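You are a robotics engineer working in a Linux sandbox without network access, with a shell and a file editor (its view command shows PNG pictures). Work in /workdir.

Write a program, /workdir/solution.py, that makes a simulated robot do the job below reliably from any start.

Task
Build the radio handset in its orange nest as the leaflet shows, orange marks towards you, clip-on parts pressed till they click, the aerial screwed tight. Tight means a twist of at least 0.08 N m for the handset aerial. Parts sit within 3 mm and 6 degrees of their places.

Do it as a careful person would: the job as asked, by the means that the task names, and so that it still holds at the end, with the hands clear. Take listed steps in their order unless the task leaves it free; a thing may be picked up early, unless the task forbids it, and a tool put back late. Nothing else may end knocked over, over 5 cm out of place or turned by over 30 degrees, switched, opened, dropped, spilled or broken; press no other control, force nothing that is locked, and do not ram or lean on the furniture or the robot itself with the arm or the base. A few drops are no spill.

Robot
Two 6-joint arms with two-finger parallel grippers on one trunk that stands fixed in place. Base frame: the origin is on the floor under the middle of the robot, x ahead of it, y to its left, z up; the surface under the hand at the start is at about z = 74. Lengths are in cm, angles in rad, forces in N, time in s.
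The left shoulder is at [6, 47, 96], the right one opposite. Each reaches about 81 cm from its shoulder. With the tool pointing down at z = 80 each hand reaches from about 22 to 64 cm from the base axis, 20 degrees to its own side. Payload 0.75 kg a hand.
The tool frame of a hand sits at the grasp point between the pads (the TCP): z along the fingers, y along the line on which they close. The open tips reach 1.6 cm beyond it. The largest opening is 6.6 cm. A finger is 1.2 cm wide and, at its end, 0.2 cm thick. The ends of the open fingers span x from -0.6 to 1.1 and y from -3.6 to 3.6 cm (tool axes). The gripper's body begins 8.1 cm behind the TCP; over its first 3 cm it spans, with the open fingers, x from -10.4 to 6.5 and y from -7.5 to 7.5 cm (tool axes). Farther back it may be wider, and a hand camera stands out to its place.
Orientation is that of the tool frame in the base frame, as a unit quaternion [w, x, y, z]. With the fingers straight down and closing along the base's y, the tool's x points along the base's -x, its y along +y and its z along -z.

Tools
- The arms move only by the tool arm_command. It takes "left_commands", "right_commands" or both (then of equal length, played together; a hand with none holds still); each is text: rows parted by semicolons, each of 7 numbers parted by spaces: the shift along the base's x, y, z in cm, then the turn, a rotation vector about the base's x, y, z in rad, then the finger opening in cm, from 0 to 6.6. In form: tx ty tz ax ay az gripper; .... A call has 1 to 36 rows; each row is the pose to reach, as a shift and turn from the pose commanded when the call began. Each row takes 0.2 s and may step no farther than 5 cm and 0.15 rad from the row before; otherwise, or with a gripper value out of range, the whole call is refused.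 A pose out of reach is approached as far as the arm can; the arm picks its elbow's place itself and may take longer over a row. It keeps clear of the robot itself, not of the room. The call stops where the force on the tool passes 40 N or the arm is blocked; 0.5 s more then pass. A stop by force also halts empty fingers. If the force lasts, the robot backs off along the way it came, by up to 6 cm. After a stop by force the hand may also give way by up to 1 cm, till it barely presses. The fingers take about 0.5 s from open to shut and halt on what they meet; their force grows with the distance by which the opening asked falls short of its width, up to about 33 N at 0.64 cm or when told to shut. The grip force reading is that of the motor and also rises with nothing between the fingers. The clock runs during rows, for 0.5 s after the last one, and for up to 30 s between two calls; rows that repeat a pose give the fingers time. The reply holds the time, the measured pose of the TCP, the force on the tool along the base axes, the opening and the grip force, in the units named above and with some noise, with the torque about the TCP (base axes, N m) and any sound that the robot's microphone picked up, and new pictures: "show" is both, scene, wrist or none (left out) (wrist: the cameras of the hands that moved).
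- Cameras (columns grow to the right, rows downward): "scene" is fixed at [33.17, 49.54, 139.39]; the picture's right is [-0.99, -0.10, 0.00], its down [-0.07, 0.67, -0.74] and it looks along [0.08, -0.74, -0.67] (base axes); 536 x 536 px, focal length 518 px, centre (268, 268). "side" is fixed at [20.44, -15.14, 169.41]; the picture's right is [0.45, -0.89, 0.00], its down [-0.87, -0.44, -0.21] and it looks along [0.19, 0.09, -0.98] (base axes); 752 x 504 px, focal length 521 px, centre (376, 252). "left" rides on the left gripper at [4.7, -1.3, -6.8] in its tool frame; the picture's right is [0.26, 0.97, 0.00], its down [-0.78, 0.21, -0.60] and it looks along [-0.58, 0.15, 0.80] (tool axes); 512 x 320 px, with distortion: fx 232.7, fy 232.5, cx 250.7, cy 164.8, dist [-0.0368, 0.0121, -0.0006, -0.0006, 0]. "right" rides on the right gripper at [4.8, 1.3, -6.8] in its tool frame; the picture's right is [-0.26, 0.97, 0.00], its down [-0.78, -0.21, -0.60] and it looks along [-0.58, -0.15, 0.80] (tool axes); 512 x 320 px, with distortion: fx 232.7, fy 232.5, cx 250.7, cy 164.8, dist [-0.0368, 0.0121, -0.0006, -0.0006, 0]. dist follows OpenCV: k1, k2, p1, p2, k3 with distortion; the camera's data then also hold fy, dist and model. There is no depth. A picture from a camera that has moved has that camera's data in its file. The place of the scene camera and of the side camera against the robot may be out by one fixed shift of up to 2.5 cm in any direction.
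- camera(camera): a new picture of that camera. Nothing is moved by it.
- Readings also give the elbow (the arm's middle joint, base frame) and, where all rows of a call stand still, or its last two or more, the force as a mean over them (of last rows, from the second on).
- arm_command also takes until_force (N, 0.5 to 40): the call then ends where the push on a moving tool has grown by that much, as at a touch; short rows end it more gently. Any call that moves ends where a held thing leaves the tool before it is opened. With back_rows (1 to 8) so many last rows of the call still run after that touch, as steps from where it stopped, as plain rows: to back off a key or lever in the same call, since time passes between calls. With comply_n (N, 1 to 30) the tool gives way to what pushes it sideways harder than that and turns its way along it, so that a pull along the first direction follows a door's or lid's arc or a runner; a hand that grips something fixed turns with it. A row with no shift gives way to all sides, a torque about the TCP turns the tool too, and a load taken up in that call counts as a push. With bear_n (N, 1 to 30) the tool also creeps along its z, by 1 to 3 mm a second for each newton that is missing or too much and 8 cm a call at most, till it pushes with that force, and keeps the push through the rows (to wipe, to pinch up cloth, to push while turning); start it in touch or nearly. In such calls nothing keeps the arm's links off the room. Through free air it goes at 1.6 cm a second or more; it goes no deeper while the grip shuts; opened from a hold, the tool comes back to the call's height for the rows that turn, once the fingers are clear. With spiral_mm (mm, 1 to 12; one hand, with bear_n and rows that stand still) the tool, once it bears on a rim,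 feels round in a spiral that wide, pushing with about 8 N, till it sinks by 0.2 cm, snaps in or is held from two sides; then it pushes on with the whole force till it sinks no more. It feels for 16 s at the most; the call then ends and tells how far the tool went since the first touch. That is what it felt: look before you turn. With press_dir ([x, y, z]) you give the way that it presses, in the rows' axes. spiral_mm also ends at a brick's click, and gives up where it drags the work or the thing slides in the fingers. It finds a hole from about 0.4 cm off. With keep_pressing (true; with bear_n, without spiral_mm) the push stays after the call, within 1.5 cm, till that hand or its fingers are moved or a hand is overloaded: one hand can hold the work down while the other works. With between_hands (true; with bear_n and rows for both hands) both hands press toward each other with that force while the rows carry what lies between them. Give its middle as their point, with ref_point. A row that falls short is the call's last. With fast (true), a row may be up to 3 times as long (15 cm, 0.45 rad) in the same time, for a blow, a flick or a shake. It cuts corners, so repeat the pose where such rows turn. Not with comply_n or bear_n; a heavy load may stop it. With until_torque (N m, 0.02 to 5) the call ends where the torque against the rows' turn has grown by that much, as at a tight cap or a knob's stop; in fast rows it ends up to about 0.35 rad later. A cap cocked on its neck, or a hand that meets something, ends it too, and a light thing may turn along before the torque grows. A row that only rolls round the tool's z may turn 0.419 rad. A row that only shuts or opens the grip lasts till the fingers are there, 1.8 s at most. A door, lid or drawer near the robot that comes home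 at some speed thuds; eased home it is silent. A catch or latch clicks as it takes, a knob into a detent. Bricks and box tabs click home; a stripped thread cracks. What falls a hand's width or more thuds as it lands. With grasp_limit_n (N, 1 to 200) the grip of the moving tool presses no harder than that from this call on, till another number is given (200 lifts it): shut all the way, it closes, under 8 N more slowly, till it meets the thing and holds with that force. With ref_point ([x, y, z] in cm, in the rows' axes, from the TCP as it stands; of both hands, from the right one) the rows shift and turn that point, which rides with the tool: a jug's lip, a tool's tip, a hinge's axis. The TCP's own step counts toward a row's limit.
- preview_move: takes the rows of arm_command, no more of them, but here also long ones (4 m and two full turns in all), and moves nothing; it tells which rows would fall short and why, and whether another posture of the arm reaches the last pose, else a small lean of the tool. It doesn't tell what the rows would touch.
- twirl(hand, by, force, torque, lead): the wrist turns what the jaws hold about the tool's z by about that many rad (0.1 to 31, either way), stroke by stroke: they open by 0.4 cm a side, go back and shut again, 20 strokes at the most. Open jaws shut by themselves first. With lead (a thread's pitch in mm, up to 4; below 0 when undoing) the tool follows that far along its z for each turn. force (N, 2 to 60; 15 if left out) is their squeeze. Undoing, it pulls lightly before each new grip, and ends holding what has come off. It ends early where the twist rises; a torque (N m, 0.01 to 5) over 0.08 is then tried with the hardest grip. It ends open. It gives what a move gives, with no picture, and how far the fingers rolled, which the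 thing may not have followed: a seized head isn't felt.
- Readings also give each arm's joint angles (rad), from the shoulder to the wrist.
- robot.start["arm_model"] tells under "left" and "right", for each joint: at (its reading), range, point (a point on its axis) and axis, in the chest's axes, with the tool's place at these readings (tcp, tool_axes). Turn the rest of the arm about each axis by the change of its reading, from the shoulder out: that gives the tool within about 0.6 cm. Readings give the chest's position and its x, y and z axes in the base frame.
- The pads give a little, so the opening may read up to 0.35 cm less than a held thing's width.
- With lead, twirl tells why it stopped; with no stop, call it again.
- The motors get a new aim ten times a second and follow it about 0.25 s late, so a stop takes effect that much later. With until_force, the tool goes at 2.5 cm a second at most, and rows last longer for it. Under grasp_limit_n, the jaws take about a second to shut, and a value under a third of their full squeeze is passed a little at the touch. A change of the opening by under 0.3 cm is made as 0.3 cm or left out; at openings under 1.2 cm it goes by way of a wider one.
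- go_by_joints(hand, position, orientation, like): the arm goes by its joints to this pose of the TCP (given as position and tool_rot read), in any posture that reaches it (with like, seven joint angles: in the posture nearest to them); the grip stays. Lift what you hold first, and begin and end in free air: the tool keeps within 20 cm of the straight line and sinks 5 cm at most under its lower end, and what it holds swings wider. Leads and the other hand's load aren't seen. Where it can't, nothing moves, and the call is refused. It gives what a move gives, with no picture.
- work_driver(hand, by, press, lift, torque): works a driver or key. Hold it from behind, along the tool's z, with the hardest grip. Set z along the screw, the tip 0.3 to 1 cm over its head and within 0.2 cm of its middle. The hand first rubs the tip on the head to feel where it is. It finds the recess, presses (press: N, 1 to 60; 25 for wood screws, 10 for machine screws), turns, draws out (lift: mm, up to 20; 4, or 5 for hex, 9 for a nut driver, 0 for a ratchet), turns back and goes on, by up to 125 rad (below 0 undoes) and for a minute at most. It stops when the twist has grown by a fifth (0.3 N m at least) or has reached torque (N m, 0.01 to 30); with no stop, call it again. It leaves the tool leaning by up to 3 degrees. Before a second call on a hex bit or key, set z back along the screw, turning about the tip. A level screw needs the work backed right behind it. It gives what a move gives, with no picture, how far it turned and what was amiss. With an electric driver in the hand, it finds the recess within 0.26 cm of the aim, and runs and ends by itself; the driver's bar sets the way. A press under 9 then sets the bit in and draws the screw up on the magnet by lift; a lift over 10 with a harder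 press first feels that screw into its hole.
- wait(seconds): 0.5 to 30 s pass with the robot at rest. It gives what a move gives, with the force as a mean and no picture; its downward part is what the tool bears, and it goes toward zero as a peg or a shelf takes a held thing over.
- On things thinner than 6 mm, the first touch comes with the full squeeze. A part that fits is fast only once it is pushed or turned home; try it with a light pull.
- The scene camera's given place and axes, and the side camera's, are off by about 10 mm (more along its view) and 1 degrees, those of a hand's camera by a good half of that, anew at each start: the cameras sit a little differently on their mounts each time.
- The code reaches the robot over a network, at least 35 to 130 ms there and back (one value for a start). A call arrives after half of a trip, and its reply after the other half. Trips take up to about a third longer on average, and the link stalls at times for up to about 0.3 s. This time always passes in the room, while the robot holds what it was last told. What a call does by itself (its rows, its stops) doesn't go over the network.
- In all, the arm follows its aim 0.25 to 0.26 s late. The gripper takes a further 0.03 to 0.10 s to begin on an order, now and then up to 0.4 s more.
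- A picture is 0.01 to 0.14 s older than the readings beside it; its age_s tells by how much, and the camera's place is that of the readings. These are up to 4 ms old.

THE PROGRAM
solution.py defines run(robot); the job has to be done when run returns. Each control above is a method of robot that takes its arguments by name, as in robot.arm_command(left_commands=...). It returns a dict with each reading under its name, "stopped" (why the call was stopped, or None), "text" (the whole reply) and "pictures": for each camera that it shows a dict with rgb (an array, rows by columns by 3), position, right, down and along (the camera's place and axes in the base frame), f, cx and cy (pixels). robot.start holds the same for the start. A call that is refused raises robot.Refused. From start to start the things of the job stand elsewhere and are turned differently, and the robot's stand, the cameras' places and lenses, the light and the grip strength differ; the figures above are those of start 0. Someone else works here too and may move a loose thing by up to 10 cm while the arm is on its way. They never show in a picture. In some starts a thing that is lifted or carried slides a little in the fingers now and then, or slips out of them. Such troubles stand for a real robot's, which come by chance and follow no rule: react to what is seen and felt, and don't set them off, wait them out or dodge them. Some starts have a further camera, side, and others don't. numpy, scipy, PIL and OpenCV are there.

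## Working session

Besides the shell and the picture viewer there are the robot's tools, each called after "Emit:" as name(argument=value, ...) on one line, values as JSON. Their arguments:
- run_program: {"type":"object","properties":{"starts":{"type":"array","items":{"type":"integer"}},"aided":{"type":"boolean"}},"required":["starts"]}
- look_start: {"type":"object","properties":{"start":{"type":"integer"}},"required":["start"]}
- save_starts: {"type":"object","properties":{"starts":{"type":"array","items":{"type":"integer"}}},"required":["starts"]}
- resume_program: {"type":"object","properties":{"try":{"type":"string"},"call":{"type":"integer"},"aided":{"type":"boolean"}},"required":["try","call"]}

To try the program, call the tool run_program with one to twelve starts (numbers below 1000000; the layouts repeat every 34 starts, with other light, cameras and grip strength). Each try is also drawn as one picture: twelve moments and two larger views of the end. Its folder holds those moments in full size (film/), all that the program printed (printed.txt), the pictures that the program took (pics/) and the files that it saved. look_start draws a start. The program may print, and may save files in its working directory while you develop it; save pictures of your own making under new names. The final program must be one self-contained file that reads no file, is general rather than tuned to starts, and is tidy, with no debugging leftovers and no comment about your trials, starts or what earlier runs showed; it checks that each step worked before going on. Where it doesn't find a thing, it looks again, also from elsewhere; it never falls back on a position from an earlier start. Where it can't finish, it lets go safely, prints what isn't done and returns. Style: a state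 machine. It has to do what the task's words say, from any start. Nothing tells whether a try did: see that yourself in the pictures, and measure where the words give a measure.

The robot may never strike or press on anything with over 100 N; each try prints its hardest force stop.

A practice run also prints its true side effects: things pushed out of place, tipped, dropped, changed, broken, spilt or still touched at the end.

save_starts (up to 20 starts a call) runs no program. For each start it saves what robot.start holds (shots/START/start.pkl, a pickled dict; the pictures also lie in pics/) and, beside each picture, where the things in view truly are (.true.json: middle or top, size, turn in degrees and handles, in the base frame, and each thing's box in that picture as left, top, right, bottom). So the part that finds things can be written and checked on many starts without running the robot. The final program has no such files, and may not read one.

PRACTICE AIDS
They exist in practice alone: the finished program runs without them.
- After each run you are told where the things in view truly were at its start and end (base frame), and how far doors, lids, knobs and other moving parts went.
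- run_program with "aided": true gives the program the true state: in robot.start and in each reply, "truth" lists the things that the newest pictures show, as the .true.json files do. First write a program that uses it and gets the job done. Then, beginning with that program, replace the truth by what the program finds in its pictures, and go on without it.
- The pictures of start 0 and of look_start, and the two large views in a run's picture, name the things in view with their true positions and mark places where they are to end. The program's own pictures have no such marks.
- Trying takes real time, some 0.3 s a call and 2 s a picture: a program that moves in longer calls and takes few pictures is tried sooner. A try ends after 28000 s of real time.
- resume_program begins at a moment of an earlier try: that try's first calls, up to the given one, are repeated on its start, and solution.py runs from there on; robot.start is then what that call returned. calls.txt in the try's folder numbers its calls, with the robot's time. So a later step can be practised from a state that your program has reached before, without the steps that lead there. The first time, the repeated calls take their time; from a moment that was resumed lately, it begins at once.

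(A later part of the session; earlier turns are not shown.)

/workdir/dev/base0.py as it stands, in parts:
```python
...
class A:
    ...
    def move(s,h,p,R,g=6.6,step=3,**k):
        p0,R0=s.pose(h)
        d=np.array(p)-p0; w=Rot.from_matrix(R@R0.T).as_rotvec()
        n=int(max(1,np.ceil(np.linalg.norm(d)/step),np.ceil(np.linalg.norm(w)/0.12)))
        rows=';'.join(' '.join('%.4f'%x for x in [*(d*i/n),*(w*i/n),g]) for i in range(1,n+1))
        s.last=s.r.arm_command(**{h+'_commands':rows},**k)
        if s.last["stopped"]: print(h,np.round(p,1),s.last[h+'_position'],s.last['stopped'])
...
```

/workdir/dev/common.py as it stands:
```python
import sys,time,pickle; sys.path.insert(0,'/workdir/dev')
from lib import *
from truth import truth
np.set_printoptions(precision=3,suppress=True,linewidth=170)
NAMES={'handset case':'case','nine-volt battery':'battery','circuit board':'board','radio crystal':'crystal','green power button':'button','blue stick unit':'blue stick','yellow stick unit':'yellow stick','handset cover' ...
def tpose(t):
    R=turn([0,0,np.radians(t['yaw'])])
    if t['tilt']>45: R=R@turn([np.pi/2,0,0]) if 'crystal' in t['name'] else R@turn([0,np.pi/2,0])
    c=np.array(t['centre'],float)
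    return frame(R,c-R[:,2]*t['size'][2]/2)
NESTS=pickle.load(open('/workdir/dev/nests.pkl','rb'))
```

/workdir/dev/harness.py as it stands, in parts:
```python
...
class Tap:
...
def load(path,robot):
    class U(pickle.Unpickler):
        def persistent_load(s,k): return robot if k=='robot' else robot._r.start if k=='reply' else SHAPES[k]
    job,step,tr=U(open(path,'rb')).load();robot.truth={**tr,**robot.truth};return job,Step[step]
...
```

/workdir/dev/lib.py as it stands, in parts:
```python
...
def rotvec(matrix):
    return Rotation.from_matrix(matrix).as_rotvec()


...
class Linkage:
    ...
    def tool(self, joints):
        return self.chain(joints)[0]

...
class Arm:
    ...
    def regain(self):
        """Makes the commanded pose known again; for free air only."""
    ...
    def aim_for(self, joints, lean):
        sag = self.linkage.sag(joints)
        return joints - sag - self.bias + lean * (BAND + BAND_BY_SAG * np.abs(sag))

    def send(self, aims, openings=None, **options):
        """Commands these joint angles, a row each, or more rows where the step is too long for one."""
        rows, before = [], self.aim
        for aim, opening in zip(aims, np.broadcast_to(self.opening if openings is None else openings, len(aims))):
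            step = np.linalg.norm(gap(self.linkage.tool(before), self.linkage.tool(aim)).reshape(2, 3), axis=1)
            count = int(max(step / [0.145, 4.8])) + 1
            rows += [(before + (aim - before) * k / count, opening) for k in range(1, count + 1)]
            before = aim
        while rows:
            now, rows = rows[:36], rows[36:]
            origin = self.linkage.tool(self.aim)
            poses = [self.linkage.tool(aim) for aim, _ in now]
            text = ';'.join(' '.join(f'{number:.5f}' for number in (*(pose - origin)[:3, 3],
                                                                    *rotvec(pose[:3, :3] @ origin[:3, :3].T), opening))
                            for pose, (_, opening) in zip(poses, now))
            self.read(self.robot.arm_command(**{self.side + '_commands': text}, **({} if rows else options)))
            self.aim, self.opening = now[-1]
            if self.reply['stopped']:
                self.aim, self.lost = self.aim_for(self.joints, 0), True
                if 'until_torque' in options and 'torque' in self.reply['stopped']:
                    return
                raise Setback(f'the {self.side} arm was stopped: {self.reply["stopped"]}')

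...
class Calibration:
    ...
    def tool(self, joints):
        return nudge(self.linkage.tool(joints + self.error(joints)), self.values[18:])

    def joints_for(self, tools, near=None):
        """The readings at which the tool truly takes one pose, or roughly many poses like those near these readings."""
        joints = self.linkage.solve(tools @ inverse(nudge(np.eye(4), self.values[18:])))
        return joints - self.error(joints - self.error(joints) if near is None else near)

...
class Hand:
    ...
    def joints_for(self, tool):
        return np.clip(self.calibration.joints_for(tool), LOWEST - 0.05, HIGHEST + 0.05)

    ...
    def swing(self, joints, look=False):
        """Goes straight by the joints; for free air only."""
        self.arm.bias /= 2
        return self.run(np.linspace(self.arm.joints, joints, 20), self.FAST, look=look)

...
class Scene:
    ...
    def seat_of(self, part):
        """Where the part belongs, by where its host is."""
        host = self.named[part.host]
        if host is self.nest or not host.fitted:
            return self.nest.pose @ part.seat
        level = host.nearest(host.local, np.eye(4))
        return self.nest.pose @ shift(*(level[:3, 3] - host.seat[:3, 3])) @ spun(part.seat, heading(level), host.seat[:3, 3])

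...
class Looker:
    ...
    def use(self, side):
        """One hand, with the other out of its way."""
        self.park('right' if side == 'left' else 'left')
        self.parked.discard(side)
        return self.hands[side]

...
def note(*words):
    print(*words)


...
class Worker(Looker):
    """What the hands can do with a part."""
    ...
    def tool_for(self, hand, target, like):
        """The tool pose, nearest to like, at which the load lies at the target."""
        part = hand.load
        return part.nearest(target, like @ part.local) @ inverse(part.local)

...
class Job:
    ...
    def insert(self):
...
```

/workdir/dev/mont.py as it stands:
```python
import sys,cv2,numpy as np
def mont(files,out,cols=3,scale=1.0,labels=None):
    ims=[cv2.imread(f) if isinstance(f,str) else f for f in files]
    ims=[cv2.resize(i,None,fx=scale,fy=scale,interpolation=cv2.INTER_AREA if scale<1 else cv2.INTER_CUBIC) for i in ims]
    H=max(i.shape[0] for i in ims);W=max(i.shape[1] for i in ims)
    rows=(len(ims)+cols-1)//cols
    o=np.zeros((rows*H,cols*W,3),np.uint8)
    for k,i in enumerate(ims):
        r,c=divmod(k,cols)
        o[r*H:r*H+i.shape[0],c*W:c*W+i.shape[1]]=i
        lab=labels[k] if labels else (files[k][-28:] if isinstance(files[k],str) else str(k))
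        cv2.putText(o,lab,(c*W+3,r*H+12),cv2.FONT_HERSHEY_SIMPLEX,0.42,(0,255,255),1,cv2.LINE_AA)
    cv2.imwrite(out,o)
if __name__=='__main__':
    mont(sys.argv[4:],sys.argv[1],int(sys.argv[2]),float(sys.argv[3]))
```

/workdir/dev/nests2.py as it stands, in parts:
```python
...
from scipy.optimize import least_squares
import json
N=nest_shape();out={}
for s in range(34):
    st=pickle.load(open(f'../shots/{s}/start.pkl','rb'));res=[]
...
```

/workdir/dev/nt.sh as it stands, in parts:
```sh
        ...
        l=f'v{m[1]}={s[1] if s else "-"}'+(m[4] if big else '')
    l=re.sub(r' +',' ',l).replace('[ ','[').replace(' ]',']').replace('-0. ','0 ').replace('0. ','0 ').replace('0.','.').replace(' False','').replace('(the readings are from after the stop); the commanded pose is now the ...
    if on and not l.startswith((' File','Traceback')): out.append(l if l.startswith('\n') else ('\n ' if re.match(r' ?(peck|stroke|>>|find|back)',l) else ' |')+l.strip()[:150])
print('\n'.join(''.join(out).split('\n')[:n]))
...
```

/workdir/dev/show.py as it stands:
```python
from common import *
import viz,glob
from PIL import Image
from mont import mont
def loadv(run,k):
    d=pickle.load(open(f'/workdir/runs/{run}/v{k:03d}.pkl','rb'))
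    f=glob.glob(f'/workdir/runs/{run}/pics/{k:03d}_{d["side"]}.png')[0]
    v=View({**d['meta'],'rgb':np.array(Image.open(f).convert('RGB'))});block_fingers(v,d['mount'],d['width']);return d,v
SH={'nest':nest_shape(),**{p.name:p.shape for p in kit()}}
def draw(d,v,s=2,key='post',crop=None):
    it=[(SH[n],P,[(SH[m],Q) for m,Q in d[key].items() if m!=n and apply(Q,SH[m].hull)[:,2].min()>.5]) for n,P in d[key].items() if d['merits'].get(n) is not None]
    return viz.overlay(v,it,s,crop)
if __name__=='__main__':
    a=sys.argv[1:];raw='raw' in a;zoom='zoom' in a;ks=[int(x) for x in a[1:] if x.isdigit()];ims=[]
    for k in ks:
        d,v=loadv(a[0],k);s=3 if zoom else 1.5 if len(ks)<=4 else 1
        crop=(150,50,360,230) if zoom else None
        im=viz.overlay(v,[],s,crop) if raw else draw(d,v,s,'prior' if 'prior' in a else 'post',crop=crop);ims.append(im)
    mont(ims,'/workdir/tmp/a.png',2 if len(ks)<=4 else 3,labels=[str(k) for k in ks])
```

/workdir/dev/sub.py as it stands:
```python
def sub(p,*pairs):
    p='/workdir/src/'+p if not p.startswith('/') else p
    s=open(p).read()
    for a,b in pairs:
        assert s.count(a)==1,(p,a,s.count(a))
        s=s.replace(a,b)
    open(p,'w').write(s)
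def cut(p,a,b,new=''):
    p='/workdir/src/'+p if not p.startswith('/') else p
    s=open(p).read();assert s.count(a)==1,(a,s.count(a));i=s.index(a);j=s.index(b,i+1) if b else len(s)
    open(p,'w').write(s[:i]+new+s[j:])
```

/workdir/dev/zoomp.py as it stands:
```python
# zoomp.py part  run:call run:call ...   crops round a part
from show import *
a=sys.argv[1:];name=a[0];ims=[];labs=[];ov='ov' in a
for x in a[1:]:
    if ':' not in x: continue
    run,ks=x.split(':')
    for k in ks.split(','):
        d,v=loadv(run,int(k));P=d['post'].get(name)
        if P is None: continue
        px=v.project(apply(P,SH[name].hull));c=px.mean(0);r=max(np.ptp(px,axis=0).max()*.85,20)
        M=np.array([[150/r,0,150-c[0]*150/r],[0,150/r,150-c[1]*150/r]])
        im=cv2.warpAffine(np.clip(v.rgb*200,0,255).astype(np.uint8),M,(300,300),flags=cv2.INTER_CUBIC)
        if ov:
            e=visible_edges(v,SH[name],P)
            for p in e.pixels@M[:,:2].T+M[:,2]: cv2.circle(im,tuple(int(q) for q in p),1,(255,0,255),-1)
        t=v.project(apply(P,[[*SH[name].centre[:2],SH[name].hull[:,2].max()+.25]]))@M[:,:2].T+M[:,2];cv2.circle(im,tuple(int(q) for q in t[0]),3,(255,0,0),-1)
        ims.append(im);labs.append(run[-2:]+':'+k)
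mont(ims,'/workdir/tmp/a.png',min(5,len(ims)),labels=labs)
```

View /workdir/tmp/a.png

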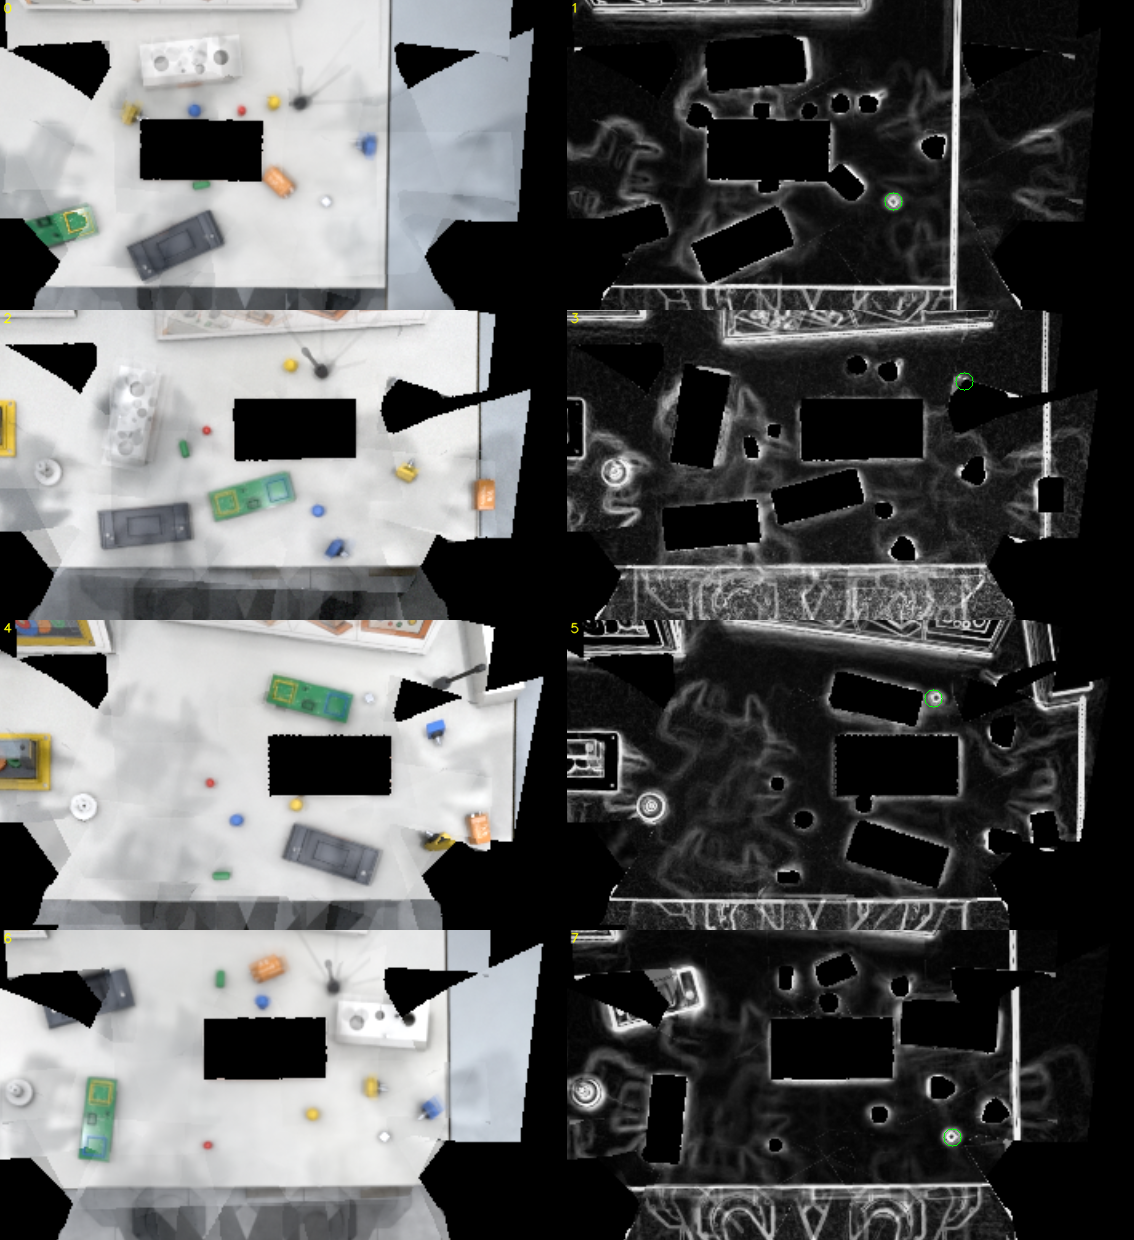

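```bash
cd /workdir/runs/032_start1; ls pics | grep png | tr '\n' ' ' | cut -c1-1500; echo; ls v*.pkl | tr '\n' ' ' | cut -c1-600; wc -l calls.txt; ls pics/*.png | wc -l; ls v*.pkl | wc -l
```

```text
000_left.png 000_right.png 000_scene.png 000_side.png 005_left.png 008_left.png 009_left.png 012_right.png 016_right.png 017_right.png 019_right.png 021_right.png 022_right.png 024_right.png 026_right.png 030_left.png 031_left.png 033_left.png 034_left.png 038_right.png 039_right.png 044_right.png 047_right.png 051_right.png 052_right.png 057_right.png 058_right.png 060_right.png 065_right.png 066_right.png 068_right.png 069_right.png 074_right.png 075_right.png 081_right.png 082_right.png 083_right.png 084_right.png 086_right.png 087_right.png 092_right.png 093_right.png 100_right.png 101_right.png 103_right.png 104_right.png 105_right.png 106_right.png 113_right.png 114_right.png 119_right.png 121_right.png 123_left.png 130_left.png 131_left.png 132_left.png 140_left.png 142_right.png 143_right.png 145_right.png 150_right.png 151_right.png 156_right.png 157_right.png 161_right.png 162_right.png 167_right.png 168_right.png 184_right.png 196_right.png 200_right.png 201_right.png 212_right.png 223_right.png 224_right.png 229_right.png 230_right.png 240_right.png 250_right.png 254_right.png 255_right.png 265_right.png 275_right.png 279_right.png 280_right.png 290_right.png 300_right.png 301_right.png 306_right.png 307_right.png 322_right.png 333_right.png 337_right.png 338_right.png 347_right.png 358_right.png 362_right.png 363_right.png 372_right.png 382_right.png 387_right.png 388_right.png 396_right.png 406_right.png 411_right.png 412_right.png 422_right.png 

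v006.pkl v007.pkl v009.pkl v011.pkl v012.pkl v013.pkl v014.pkl v015.pkl v016.pkl v017.pkl v019.pkl v020.pkl v021.pkl v022.pkl v024.pkl v025.pkl v029.pkl v031.pkl v035.pkl v036.pkl v040.pkl v041.pkl v042.pkl v047.pkl v048.pkl v049.pkl v050.pkl v054.pkl v055.pkl v060.pkl v061.pkl v062.pkl v063.pkl v064.pkl v065.pkl v069.pkl v070.pkl v077.pkl v078.pkl v079.pkl v080.pkl v081.pkl v082.pkl v088.pkl v089.pkl v094.pkl v095.pkl v097.pkl v103.pkl v104.pkl v105.pkl v112.pkl v114.pkl v115.pkl v116.pkl v121.pkl v122.pkl v126.pkl v127.pkl v131.pkl v132.pkl v136.pkl v137.pkl v152.pkl v163.pkl v167.pkl v168.p
391 calls.txt
107
102
```

```bash
cd /workdir/dev; python3 - <<'E'
from sub import *
sub('/workdir/dev/show.py',("""    f=glob.glob(f'/workdir/runs/{run}/pics/{k:03d}_{d["side"]}.png')[0]
""","""    import json
    f=min(glob.glob(f'/workdir/runs/{run}/pics/*_{d["side"]}.json'),key=lambda f:np.abs(np.subtract(json.load(open(f))['position'],d['meta']['position'])).sum()+1e-4*abs(int(f.split('/')[-1].split('_')[0])-1.1*k))[:-4]+'png'
"""))
E
OPENBLAS_NUM_THREADS=1 python3 zoomp.py crystal 032_start1:114,115,116,121,122,126,131,132,136,137,152,163,179,189,190
```

```text
(no output)
```

View /workdir/tmp/a.png

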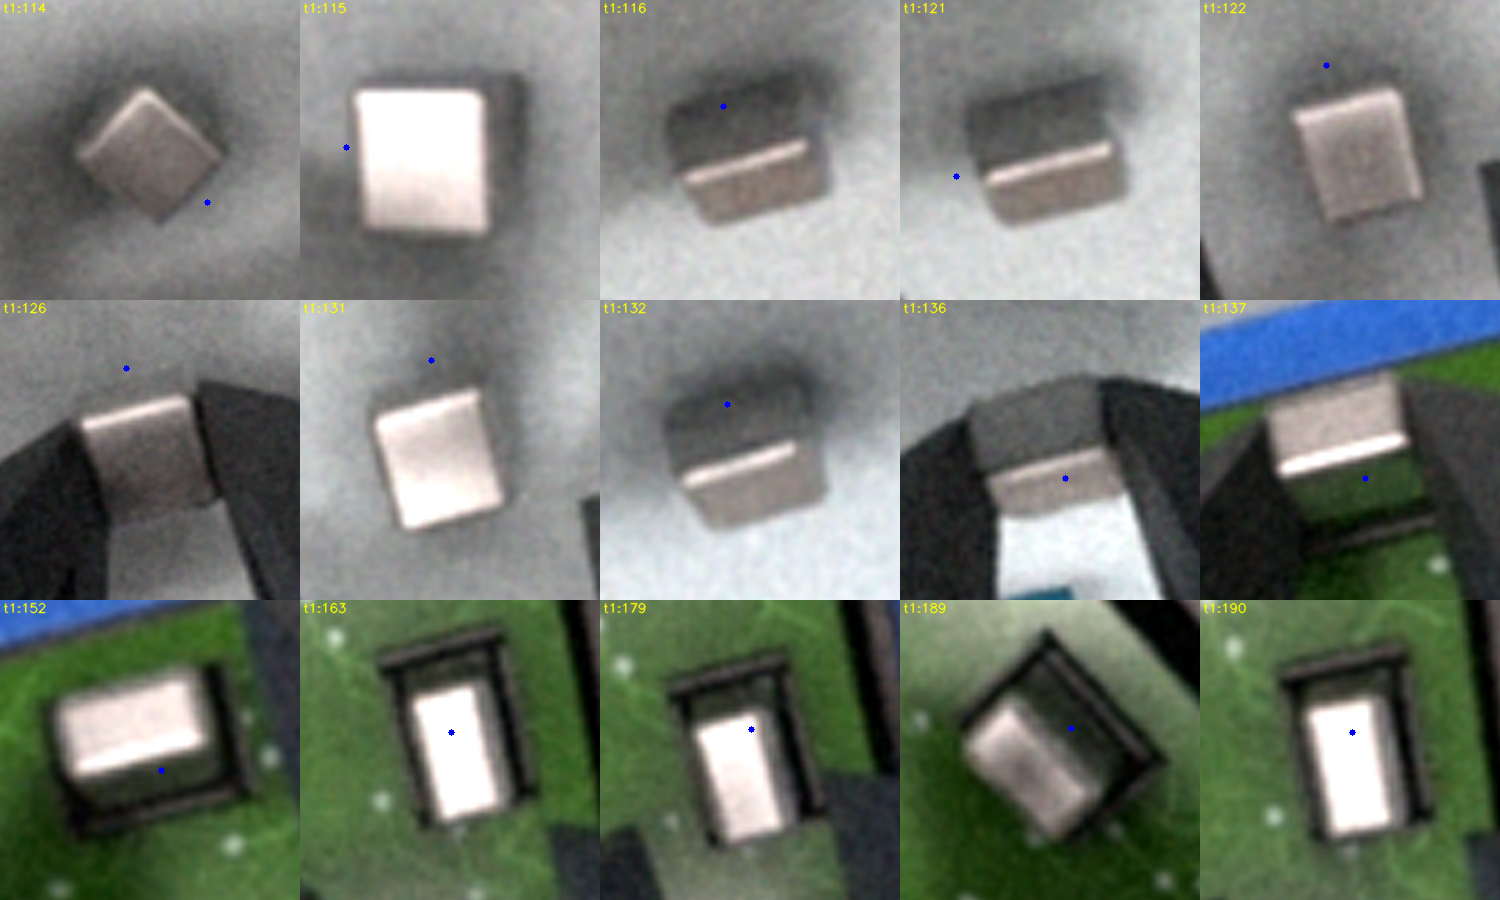

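```bash
cd /workdir; dev/nt.sh 032_start7 'LOCATE crystal' 30; echo; echo ------; dev/nt.sh 032_start0 'LOCATE crystal' 40
```

```text
LOCATE crystal c68 t264: |v070=.54 [0 -.06 0 .39 0 .11] |inspect crystal .54 .53 .2 [-.01 -1.63 .01 1.07 -.2 .84] |v070=-
PLAN crystal c70 t276: |plan crystal [('right', 7.6, 45)]
PICK crystal c70 t276: |v071=.72 [0 -.05 0 -.07 -.01 .17] |miss [-.07 -.06 -.04] |width 1.3 of 1.3 miss [-.09 -.06 -.05] 33.4 |v076=.70
PLAN crystal c76 t294: |plan crystal [('right', 7.7, 45)]
PICK crystal c76 t294: |v077=.68 [-.01 0 0 .06 -.15 -.01] |miss [-.01 .02 .07] |width 1.17 of 1.3 miss [.04 .1 -.01] 33.2 |v081=.85 [.04 0 0 0 .07 .06]
INSERT crystal c81 t304: |vantage [0 0 .2] |v082=.73
 peck [0 .] [.08 .03 .3] [-.03 -.09 -.07] [1.7 -.7 7.2] 1.17 |press 16 [-.02 -.1 -.1] [-.5 -1.7 16.9] |press 22 [-.02 -.09 -.12] [-3.1 -5.4 23.1] |press 28 [0 -.08 -.12] [-.6 -1.7 28.3] |press 33 [0 -.09 -.13] [-.3 -2.4 33.2]
RELEASE crystal c88 t322: |v091=.69 [0 0 0 .19 .14 .06] |seated off [0 0 0 .19 .14 .06]
PRESS crystal c91 t326: |push .4 8.0 |landed [-.03 -.04 .1] |press 14 [-.04 -.04 .06] [-2.6 -3.8 12.2] |press 21 [-.05 -.01 .03] [4.4 6.6 2.2] |press 28 [-.03 0 -.] [5.3 7. 3.5] |press 33 [-.03 0 .] [-3. -3.6 33.4] |STOP stopped in row 3 (right hand): the force on the tool passed its limit at 40 N (the reading
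 >> Setback in PRESS: the right arm was stopped: stopped in row 3 (right hand): the force on the tool passed its limit at 40 N
RECOVER crystal c98 t337:
PLAN crystal c100 t340: |plan crystal [('right', 1.0, -8)]
PICK crystal c100 t340: |v101=.60 [.01 0 .02 -.02 -.24 -.02] |miss [-.18 .08 -.02] |width .68 of .8 miss [-.09 .17 -.04] 32.7 |v107=.60 [.01 0 -.01 -.22 .08 -.15]
INSERT crystal c107 t352: |vantage [0 0 .2] |v108=.52
 peck [0 .] [.06 -.11 .21] [.06 -.11 .19] [-.5 -.1 8.2] .68 |press 16 [.09 -.12 .16] [-3.7 -3.5 14.5] |press 22 [.09 -.13 .1] [6.2 7.9 21.4] |press 28 [.08 -.15 -.01] [5.4 5.2 27.8] |press 33 [.08 -.21 -.16] [1.2 2.4 31.1]
RELEASE crystal c114 t364: |v117=.48 |seated off [.01 -.01 0 -.07 -.03 -.01]
PRESS crystal c117 t368: |push .2 -8.0 |landed [-.01 .08 .34] |press 14 [-.03 -.01 .31] [-3.7 -4.1 12.7] |press 21 [-.02 -.01 .28] [6. 7. 2.2] |press 28 [.01 -.01 .26] [7.6 9.7 29.1] |press 33 [.02 -.01 .23] [-1.7 -1.1 32.8] |STOP stopped in row 3 (right hand): the force on the tool passed its limit at 40 N (the reading
 >> Setback in PRESS: the right arm was stopped: stopped in row 3 (right hand): the force on the tool passed its limit at 40 N
RECOVER crystal c124 t378:
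PLAN crystal c126 t380: |plan crystal [('right', .9, -8)]
PICK crystal c126 t380: |v127=.71 |miss [.09 .05 .08] |width .68 of .8 miss [-.07 .4 .08] 33.1 |v131=.31
INSERT crystal c131 t388: |vantage [0 0 .2] |v132=.60
 peck [0 .] [-.18 -.11 .15] [-.17 -.11 .15] [.9 2.5 9.9] .68 |press 16 [-.16 -.11 .12] [-4.3 -4.5 15.7] |press 22 [-.09 -.11 .11] [5.6 7.6 22.6] |press 28 [-.08 -.09 .07] [5.1 5.5 27.1] |press 33 [-.19 -.13 -.34] [-3.1 -1.3 28.1]
RELEASE crystal c138 t399: |v141=.41 [-.01 .02 0 .4 .07 .2] |seated off [-.01 .02 0 .4 .07 .21]
PRESS crystal c141 t403: |push .3 -8.0 |landed [-.14 -.02 -.14] |press 14 [-.27 -.86 -1.38] [1.5 1.2 3.2]
VERIFY crystal c145 t410:
 >> Setback in VERIFY: the crystal is not home |truth [42.8, -1.2, 77.9] -107.0 161
RECOVER crystal c145 t410:
LOCATE crystal c146 t411: |v147=.45 [0 .01 -.01 .27 .09 .04] |inspect crystal .45 .4 .4 [-.01 .01 -.12 .29 .04 .02] |v148=.37 |inspect crystal .37 .45 .45 [0 -.01 .03 -.8 .1 -.1] |v150=.51 [0 0 0 -.13 .12 -.] |inspect crystal .51 .35 .35 [-.01 0 -.12 .33 .14 .08]

------

LOCATE crystal c74 t297: |v075=.41 [0 .04 0 0 0 -.08] |inspect crystal .41 .44 .04 [-1.57 .08 .07 -.18 -.46 .95] |v076=.78 [0 .04 0 .15 0 .07] |inspect crystal .78 .37 .02 [0 .06 0 .04 -.16 .04] |v077=.48 |inspect crystal .48 .42 .11 [.01 -3.07 0 .15 -.25 1.63] |v077=-
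PLAN crystal c77 t315: |plan crystal [('right', 1.2, 0), ('right', 9.6, -53)]
PICK crystal c77 t315: |v078=.44 |miss [.04 .03 .04] |width 1.28 of 1.3 miss [.09 .1 -.06] 33.2 |v083=.49 [.03 -.02 0 .07 .01 -.24]
PLAN crystal c83 t340: |plan crystal [('right', 11.3, -53)]
PICK crystal c83 t340: |v085=.67 [0 0 .02 -.04 .03 .28] |miss [.09 .03 .07] |width 1.19 of 1.3 miss [.09 .04 .05] 33.0 |v089=.66
INSERT crystal c89 t368: |vantage [0 0 .2] |v090=.68 [0 0 0 .01 .04 -.15]
 peck [0 .] [-.03 0 .24] [-.03 0 .19] [.9 -.9 9.4] 1.17 |HEARD snap |press 16 [-.03 -.03 .09] [2.2 2.3 15.] True
RELEASE crystal c93 t383: |v096=.77 |seated off [0 0 0 0 0 -.02]
VERIFY crystal c96 t386:
 >> The crystal is fitted. |truth [47.8, -13.1, 77.7] 89.0 0
LOCATE button c96 t386: |v097=.92 |inspect button .92 .92 .52 [-.01 -.01 0 .08 -.11 -.06]
PLAN button c97 t391: |plan button [('left', 7.6, 45)]
PICK button c97 t391: |v099=.69 |miss [-.07 .03 -.05] |width 1.03 of 1.2 miss [-.08 0 -.05] 33.1 |v103=.95
INSERT button c103 t411: |vantage [4.2 4.3 .1] |v104=.83 |v105=.42
 peck [0 .] [2.82 1.88 .96] [2.87 2.41 .08] [-2.8 7. 8.2] 1.06 |press 16 [2.87 2.44 .07] [-1.7 4.2 16.] |press 22 [2.84 2.46 .08] [3.6 -4.2 22.7] |press 28 [2.73 2.56 -.15] [.1 -.4 28.6] |press 33 [2.68 2.6 -.22] [.8 -.9 34.5]
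RELEASE button c111 t435: |v114=- |seated off [0 0 0 0 0 -.]
PRESS button c114 t439:
 >> Setback in PRESS: there is no room to press on the button
RECOVER button c114 t439:
PLAN button c115 t441: |plan button [('right', .7, 0)]
PICK button c115 t441: |v117=.39 |miss [.07 0 -.06] |width .43 of 1.2 miss [0 0 -.11] 33.0 |v122=.34
 >> Setback in PICK: the fingers did not close on the button
RECOVER button c122 t464:
LOCATE button c123 t467: |v124=.14 |inspect button .14 .49 .49 [0 0 0 -.84 .28 .01] |v124=-
PLAN button c124 t469: |plan button [('right', .7, 0)]
PICK button c124 t469: |v125=.22
 >> Setback in PICK: the button is not where it was
RECOVER button c125 t474:
LOCATE button c126 t477: |v127=.18 |inspect button .18 .2 .2 [0 0 0 .17 .07 -.02] |v128=.26 |inspect button .26 .23 .23 [0 .01 .01 .13 0 -.04] |v129=.36 |inspect button .36 .27 .27 [0 0 0 -.53 .83 .24]
 >> The button is not where it was thought to be.
SEARCH button c129 t491: |v130=-
 find button .77 .33 [51.3 -1.2 74.5]
LOCATE button c130 t497: |v131=.01 |inspect button .01 .04 .02 [0 .08 0 1.04 .27 -.24]
 >> The button is not where it was thought to be.
SEARCH button c131 t504: |v132=-
 find button .0 .0 [0 0 1.2] |v133=-
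 find button .0 .0 [0 0 1.2] |v134=- |v135=- |v136=- |v137=- |v138=- |v139=- |v140=- |v142=- |v143=-
 find button .0 .0 [0 0 1.2]
SEARCH button c143 t565: |v144=-
```

```bash
cd /workdir; dev/nt.sh 032_start13 'SURVEY' 100 | grep -n 'find\|SEARCH\|LOCATE\|>>' | cut -c1-260 | head -50
```

```text
3: find cover .85 .5 [34.5 -22.7 76.5]
4: find case .72 .4 [27.6 13.3 75.3]
5: find board .55 .36 [41.2 15.6 75.4]
6: find battery .88 .13 [38.8 -32. 75.6]
7: find blue stick .58 .29 [55.1 -18.2 76.]
8: find yellow stick .65 .56 [33.3 -12.1 75.7]
9: find aerial .86 .63 [5.2 -23. 78.9]
10: find blue cap .94 .37 [24.2 -21.3 75.2]
11: find yellow cap .83 .24 [31.5 -3.4 75.2]
12: find button .85 .07 [25.8 -1.1 75.]
13: find lens .91 .41 [3.8 .3 75.3]
14: find crystal .47 .06 [5.1 -27.8 75.1] |vs truth case [.6 .1 .7] battery [.4 -.1 .7] board [.5 -.2 .7] crystal [.3 -.2 .7] button [.7 -.1 .7] blue stick [.2 -.2 .7] yellow stick [.5 -.1 .7] 
15:LOCATE case c20 t87: |v021=.78 [0 0 0 .12 -.14 -.03] |inspect case .78 .71 .43 [-.01 0 0 -.01 -.28 -.14]
18: >> Setback in PICK: the case is not where it was
20:LOCATE case c24 t150: |v025=.12 |inspect case .12 .79 .49 [0 0 .02 -5.51 2.14 .03] |v025=-
27: >> The case is fitted. |truth [41.7, -8.0, 75.4] -9.0 0
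28:LOCATE battery c38 t194: |v040=.70 |inspect battery .7 .81 .0 [-.05 0 .02 -.03 -.01 -.23] |v041=.77 |inspect battery .77 .82 .02 [-.04 0 .01 -.14 .12 -.13] |v042=.88 |inspect battery .88 .85 .08 [.02 .01 .01 -.14 .17 -.09]
35: >> The battery is fitted. |truth [41.6, -8.1, 75.8] -89.0 0
36:LOCATE board c53 t243: |v055=.79 |inspect board .79 .78 .58 [-.02 .01 0 .02 -.04 .03]
43: >> The board is fitted. |truth [41.7, -7.9, 76.6] -9.0 0
44:LOCATE crystal c68 t285: |v070=.72 |inspect crystal .72 .36 .02 [-.01 -3.12 -.01 .03 -.02 1.47] |v071=.39 |inspect crystal .39 .2 .21 [0 .02 0 -.13 -.42 -.09] |v072=.39 |inspect crystal .39 .31 .03 [-.03 -1.58 0 1.03 -.21 .51]
45: >> The crystal is not where it was thought to be.
46:SEARCH crystal c72 t314: |v073=-
47: find crystal .24 .1 [54.9 -19.2 74.8] |v074=-
48: find crystal .2 .0 [54.6 -19.2 74.6] |v075=- |v076=- |v077=- |v078=- |v079=- |v080=- |v081=- |v083=- |v084=-
49: find crystal .27 .02 [6.3 27.2 74.7]
50:SEARCH crystal c84 t388: |v086=-
51: find crystal .1 .3 [46.1 -37.2 75.] |v087=-
52: find crystal .11 .28 [52. -22.8 74.6] |v088=- |v089=- |v090=- |v091=- |v092=- |v093=- |v094=- |v095=- |v097=- |v098=-
53: find crystal .31 .12 [5.7 -22.5 74.8]
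54:SEARCH crystal c98 t470: |v100=-
55: find crystal .07 .25 [52.3 -22.4 74.5] |v101=-
56: find crystal .11 .25 [41.4 -24. 75.] |v102=- |v103=- |v104=- |v105=- |v106=- |v107=- |v109=- |v110=- |v111=-
57: find crystal .25 .14 [34. -13.3 75.1]
58:SEARCH crystal c111 t540: |v113=-
59: find crystal .12 .0 [52.2 -22.7 74.5] |v114=-
60: find crystal .12 .3 [52.1 -22.8 74.5] |v115=- |v116=- |v117=- |v118=- |v119=- |v120=- |v122=- |v124=- |v125=- |v126=-
61: find crystal .23 .04 [64.7 -15.6 75.]
62:SEARCH crystal c126 t628: |v128=-
63: find crystal .09 .04 [52.3 -22.4 74.5] |v129=-
64: find crystal .08 .03 [53.4 -37. 74.9] |v130=- |v131=- |v132=- |v133=- |v134=- |v135=- |v136=- |v137=- |v139=- |v140=-
65: find crystal .26 .12 [26.2 -1.1 74.5]
66:SEARCH crystal c140 t708: |v142=-
67: find crystal .1 .07 [52.3 -22.4 74.5] |v143=-
68: find crystal .08 .01 [52.2 -22.4 74.5] |v144=- |v145=- |v146=- |v147=- |v148=- |v149=- |v150=- |v152=- |v153=- |v154=-
69: find crystal .2 .0 [24.5 -2.3 74.2]
71: >> Not fitted: crystal, button, blue stick, yellow stick, cover, aerial, lens, blue cap, yellow cap. |
```

```bash
cd /workdir; sed -i "s/.replace('-0. ','0 ').replace('0. ','0 ').replace('0.','.')/.replace('-0. ','0 ')/; s/    if on and not/    l=re.sub(r'(?<![\\\\d])0\\\\.(?=\\\\d)','.',l);l=re.sub(r'-?(?<![\\\\d])0\\\\.(?!\\\\d)','0',l)\n    if on and not/" dev/nt.sh; awk '/^# 10[4-7] /,/^# 108 /' runs/032_start0/replies.txt | grep -v '^right\|elbow\|torque\|gripper_f\|width' | cut -c1-250 | head -40
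```

```text
# 104 arm_command {'show': 'wrist'} 
t: 420.9
left_position: [47.56, -9.92, 80.4]
left_tool_rot: [0.136, 0.847, -0.367, 0.359]
left_wrist_force: [-9.0, 13.2, 4.6]
left_joint angles: [0.983, 1.04, 0.0, 0.927, -0.375, 0.424, -2.695]
left joints allow a turn about the tool's z of: [0.349, -5.76]
# 105 arm_command {'show': 'wrist'} 
t: 425.1
left_position: [46.08, -12.43, 80.92]
left_tool_rot: [0.124, 0.853, -0.347, 0.369]
left_wrist_force: [-7.3, 22.8, 7.1]
left_joint angles: [1.042, 1.103, 0.0, 0.785, -0.48, 0.531, -2.548]
left joints allow a turn about the tool's z of: [0.524, -5.585]
# 106 arm_command {} 
t: 428.4
left_position: [46.37, -12.44, 80.37]
left_tool_rot: [0.124, 0.851, -0.346, 0.374]
left_wrist_force: [-5.1, 18.6, 10.1]
left_joint angles: [1.04, 1.119, 0.0, 0.777, -0.499, 0.517, -2.531]
left joints allow a turn about the tool's z of: [0.524, -5.585]
# 107 arm_command {} 
t: 429.7
left_position: [46.47, -11.95, 79.51]
left_tool_rot: [0.119, 0.856, -0.344, 0.366]
left_wrist_force: [-2.8, 7.0, 8.2]
left_joint angles: [1.035, 1.127, 0.0, 0.782, -0.494, 0.524, -2.531]
left joints allow a turn about the tool's z of: [0.524, -5.585]
# 108 arm_command {} 
```

```bash
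cd /workdir/dev; OPENBLAS_NUM_THREADS=1 python3 show.py 032_start0 99 103 104 105; ls ../runs/032_start0/film
```

```text
00_0s.png
01_36s.png
02_66s.png
03_89s.png
04_171s.png
05_218s.png
06_271s.png
07_360s.png
08_456s.png
09_544s.png
10_677s.png
11_820s.png
```

View /workdir/tmp/a.png

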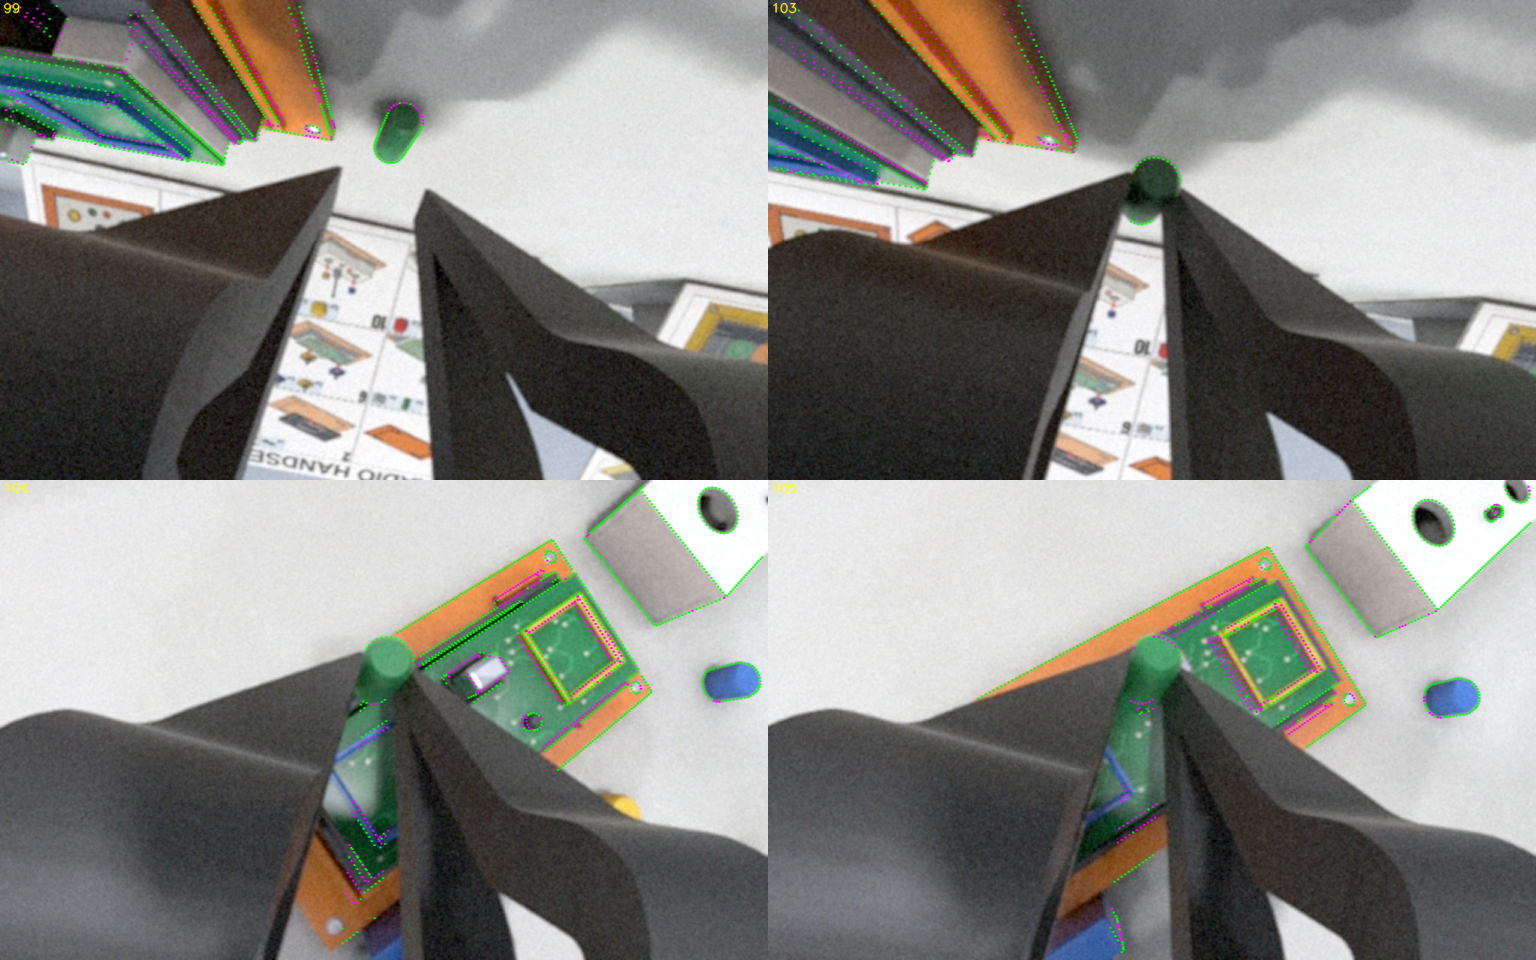

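```bash
cd /workdir/dev; cat > ck.py <<'E'
from harness import *
class FR:
    Refused=ValueError
    def __init__(s,run): s.start=pickle.load(open(f'/workdir/runs/{run}/start.pkl','rb'))
def ck(run,call):
    r=Tap(FR(run));return load(f'/workdir/runs/{run}/ck_{call}.pkl',r)[0]
lib.note=print
E
OPENBLAS_NUM_THREADS=1 python3 - <<'E'
from ck import *
for c in (96,97,103,111):
    j=ck('032_start0',c);h=j.worker.hands['left'];print(c,'aim',h.arm.aim,'q',h.arm.joints,'bias',h.arm.bias,h.arm.lost)
j=ck('032_start0',103);h=j.hand;p=j.part
g=j.worker.tool_for(h,j.scene.seat_of(p),j.move.drop);print(h.calibration.joints_for(g),h.calibration.joints_for(j.move.drop),g[:3,3],j.move.drop[:3,3]);print(h.calibration.values.reshape(4,6))
print([ (x['range']) for x in j.robot.start['arm_model']['left']['joints']] if 'joints' in j.robot.start['arm_model']['left'] else j.robot.start['arm_model']['left'])
E
grep -v '^left_\|^right_\|^t:\|^#\|^$\|joints allow' ../runs/032_start*/replies.txt | cut -d: -f2- | sed 's/[0-9.-]\+/N/g' | sort | uniq -c | sort -rn | head -20 | cut -c1-220
```

```text
96 aim [ 0.199 -0.368  2.089 -0.071  1.403 -0.386] q [ 0.208 -0.351  2.084 -0.075  1.407 -0.379] bias [ 0.    -0.     0.     0.    -0.001  0.   ] False
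97 aim [ 0.199 -0.368  2.089 -0.071  1.403 -0.386] q [ 0.208 -0.351  2.084 -0.075  1.407 -0.379] bias [ 0.    -0.     0.     0.    -0.001  0.   ] False
103 aim [ 1.018  0.952  1.126 -1.017  0.646  1.502] q [ 1.022  0.993  1.128 -1.016  0.647  1.503] bias [-0.001 -0.     0.002 -0.002 -0.003  0.002] False
111 aim [ 1.035  1.207  0.842 -0.45   0.575 -2.523] q [ 1.034  1.126  0.788 -0.48   0.528 -2.52 ] bias [-0.    -0.     0.001 -0.001 -0.001  0.001] False
[ 1.085  1.128  0.792 -0.486  0.496 -2.525] [ 1.085  1.122  0.816 -0.507  0.472 -2.499] [ 45.3   -12.666  79.213] [ 45.229 -12.56   79.018]
[[-0.041 -0.007  0.013  0.071 -0.002 -0.054]
 [ 0.    -0.172  0.088 -0.073 -0.47   0.   ]
 [-0.001  0.002 -0.001 -0.001 -0.    -0.   ]
 [-0.003 -0.004  0.002  0.058 -0.049  0.064]]
{'at': [1.10724, 0.58556, 0.0, 1.0917, 0.00332, 1.4872, 1.09956], 'range': [[-3.05433, 3.05433], [-1.81514, 1.22173], [0.0, 0.0], [0.03491, 3.10669], [-3.05433, 3.05433], [-1.8326, 2.19911], [-3.05433, 3.05433]], 'point': [[6.0, 47.0, -4.81], [6.0, 47.0, 0.0], [6.0, 47.0, 0.0], [15.63, 27.73, 21.71], [24.52, 9.94, 19.58], [28.97, 1.05, 18.52], [28.83, 1.25, 8.05]], 'axis': [[0.0, 0.0, -1.0], [0.8945, 0.4471, 0.0], [0.0, 0.0, 0.0], [0.8945, 0.4471, 0.0], [-0.4446, 0.8894, 0.1063], [0.8943, 0.4474, -0.0032], [0.0132, -0.0191, 0.9997]], 'slides': [False, False, False, False, False, False, False], 'tcp': [28.71, 1.43, -1.45], 'tool_axes': [[-0.9999, 0.0065, 0.0125], [0.0067, 0.9998, 0.019], [-0.0124, 0.0191, -0.9997]]}
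    357 stops so far: N, the hardest at N N
     10 stopped in row N (right hand): the force on the tool passed its limit at N N (the readings are from after the stop); the commanded pose is now the measured one
      5 heard: snap
```

```bash
cd /workdir; awk '/^# 10[3-7] /,/^# 108 /' runs/032_start0/replies.txt | grep  '^#\|left_ft\|left_wrist_f\|left_elbow\|right_pos' | tr '\n' ' ' | sed 's/#/\n#/g'; python3 -c "
from PIL import Image
im=Image.open('/workdir/runs/032_start0/film/08_456s.png');print(im.size)"; cat runs/032_start0/printed.txt | tail -5 | cut -c1-300
```

```text
# 103 arm_command {'show': 'wrist'}  left_wrist_force: [7.0, -12.9, -6.3] left_ft_torque: [-0.01, 0.03, -0.11] left_elbow: [20.79, 22.79, 107.38] right_position: [28.73, -43.86, 101.24] 
# 104 arm_command {'show': 'wrist'}  left_wrist_force: [-9.0, 13.2, 4.6] left_ft_torque: [0.16, 0.08, -0.01] left_elbow: [22.01, 23.0, 105.99] right_position: [28.67, -43.89, 101.23] 
# 105 arm_command {'show': 'wrist'}  left_wrist_force: [-7.3, 22.8, 7.1] left_ft_torque: [0.02, -0.04, -0.07] left_elbow: [20.81, 21.6, 104.21] right_position: [28.66, -43.9, 101.22] 
# 106 arm_command {}  left_wrist_force: [-5.1, 18.6, 10.1] left_ft_torque: [0.33, 0.09, 0.14] left_elbow: [20.99, 21.5, 103.7] right_position: [28.65, -43.91, 101.22] 
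# 107 arm_command {}  left_wrist_force: [-2.8, 7.0, 8.2] left_ft_torque: [-0.27, 0.02, 0.03] left_elbow: [21.1, 21.51, 103.52] right_position: [28.65, -43.91, 101.22] 
# 108 arm_command {}  (640, 400)
Setback in PICK: the fingers did not close on the button
Setback in PICK: the button is not where it was
The button is not where it was thought to be.
The button is not where it was thought to be.
Not fitted: button, blue stick, yellow stick, cover, aerial, lens, blue cap, yellow cap.
```

View /workdir/runs/032_start0/film.png

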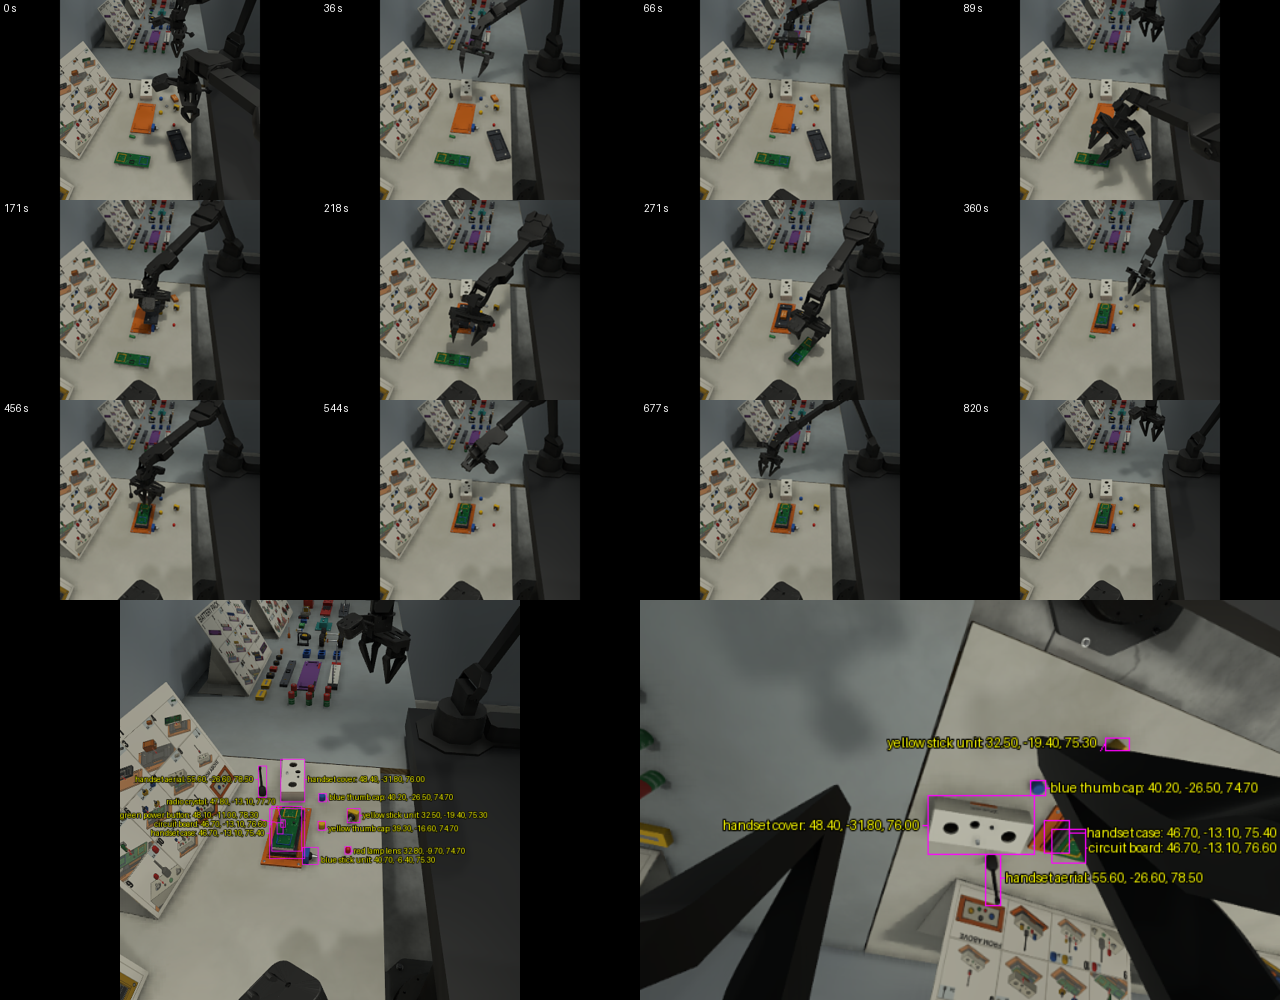

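```bash
cd /workdir; cat > solution.py <<'E'
import sys; sys.path.insert(0,'/workdir/dev')
from harness import *
def run(robot):
    w=Worker(robot)
    for h in w.hands.values(): h.arm.regain()
    for side,k in (('left',1),('right',1)):
        h=w.use(side);a=h.arm
        for q in ([.98,1.0,.9,-.4,.45,-2.6],[1.085,1.10,.785,-.48,.5,-2.53],[1.2,1.10,.785,-.48,.5,-2.53],[1.2,1.0,.785,-.48,.5,-2.53],[1.2,.8,1.0,-.48,.5,-2.53],[1.1,1.12,.7,0,.9,0],[.8,1.12,.7,0,.9,0]):
            q=np.array(q);o=a.linkage.tool(a.aim);p=a.linkage.tool(a.aim_for(q,0))
            txt=' '.join('%.4f'%x for x in (*(p-o)[:3,3],*rotvec(p[:3,:3]@o[:3,:3].T),6.6))
            r=robot.preview_move(**{side+'_commands':txt});note('preview',r['text'][:200].replace('\n',' '))
            try: h.swing(q)
            except Setback as e: note(e);a.regain()
            note(side,q,(a.joints-q).round(3),a.force,a.linkage.tool(a.joints)[:3,3].round(1))
E
```

```text
(no output)
```

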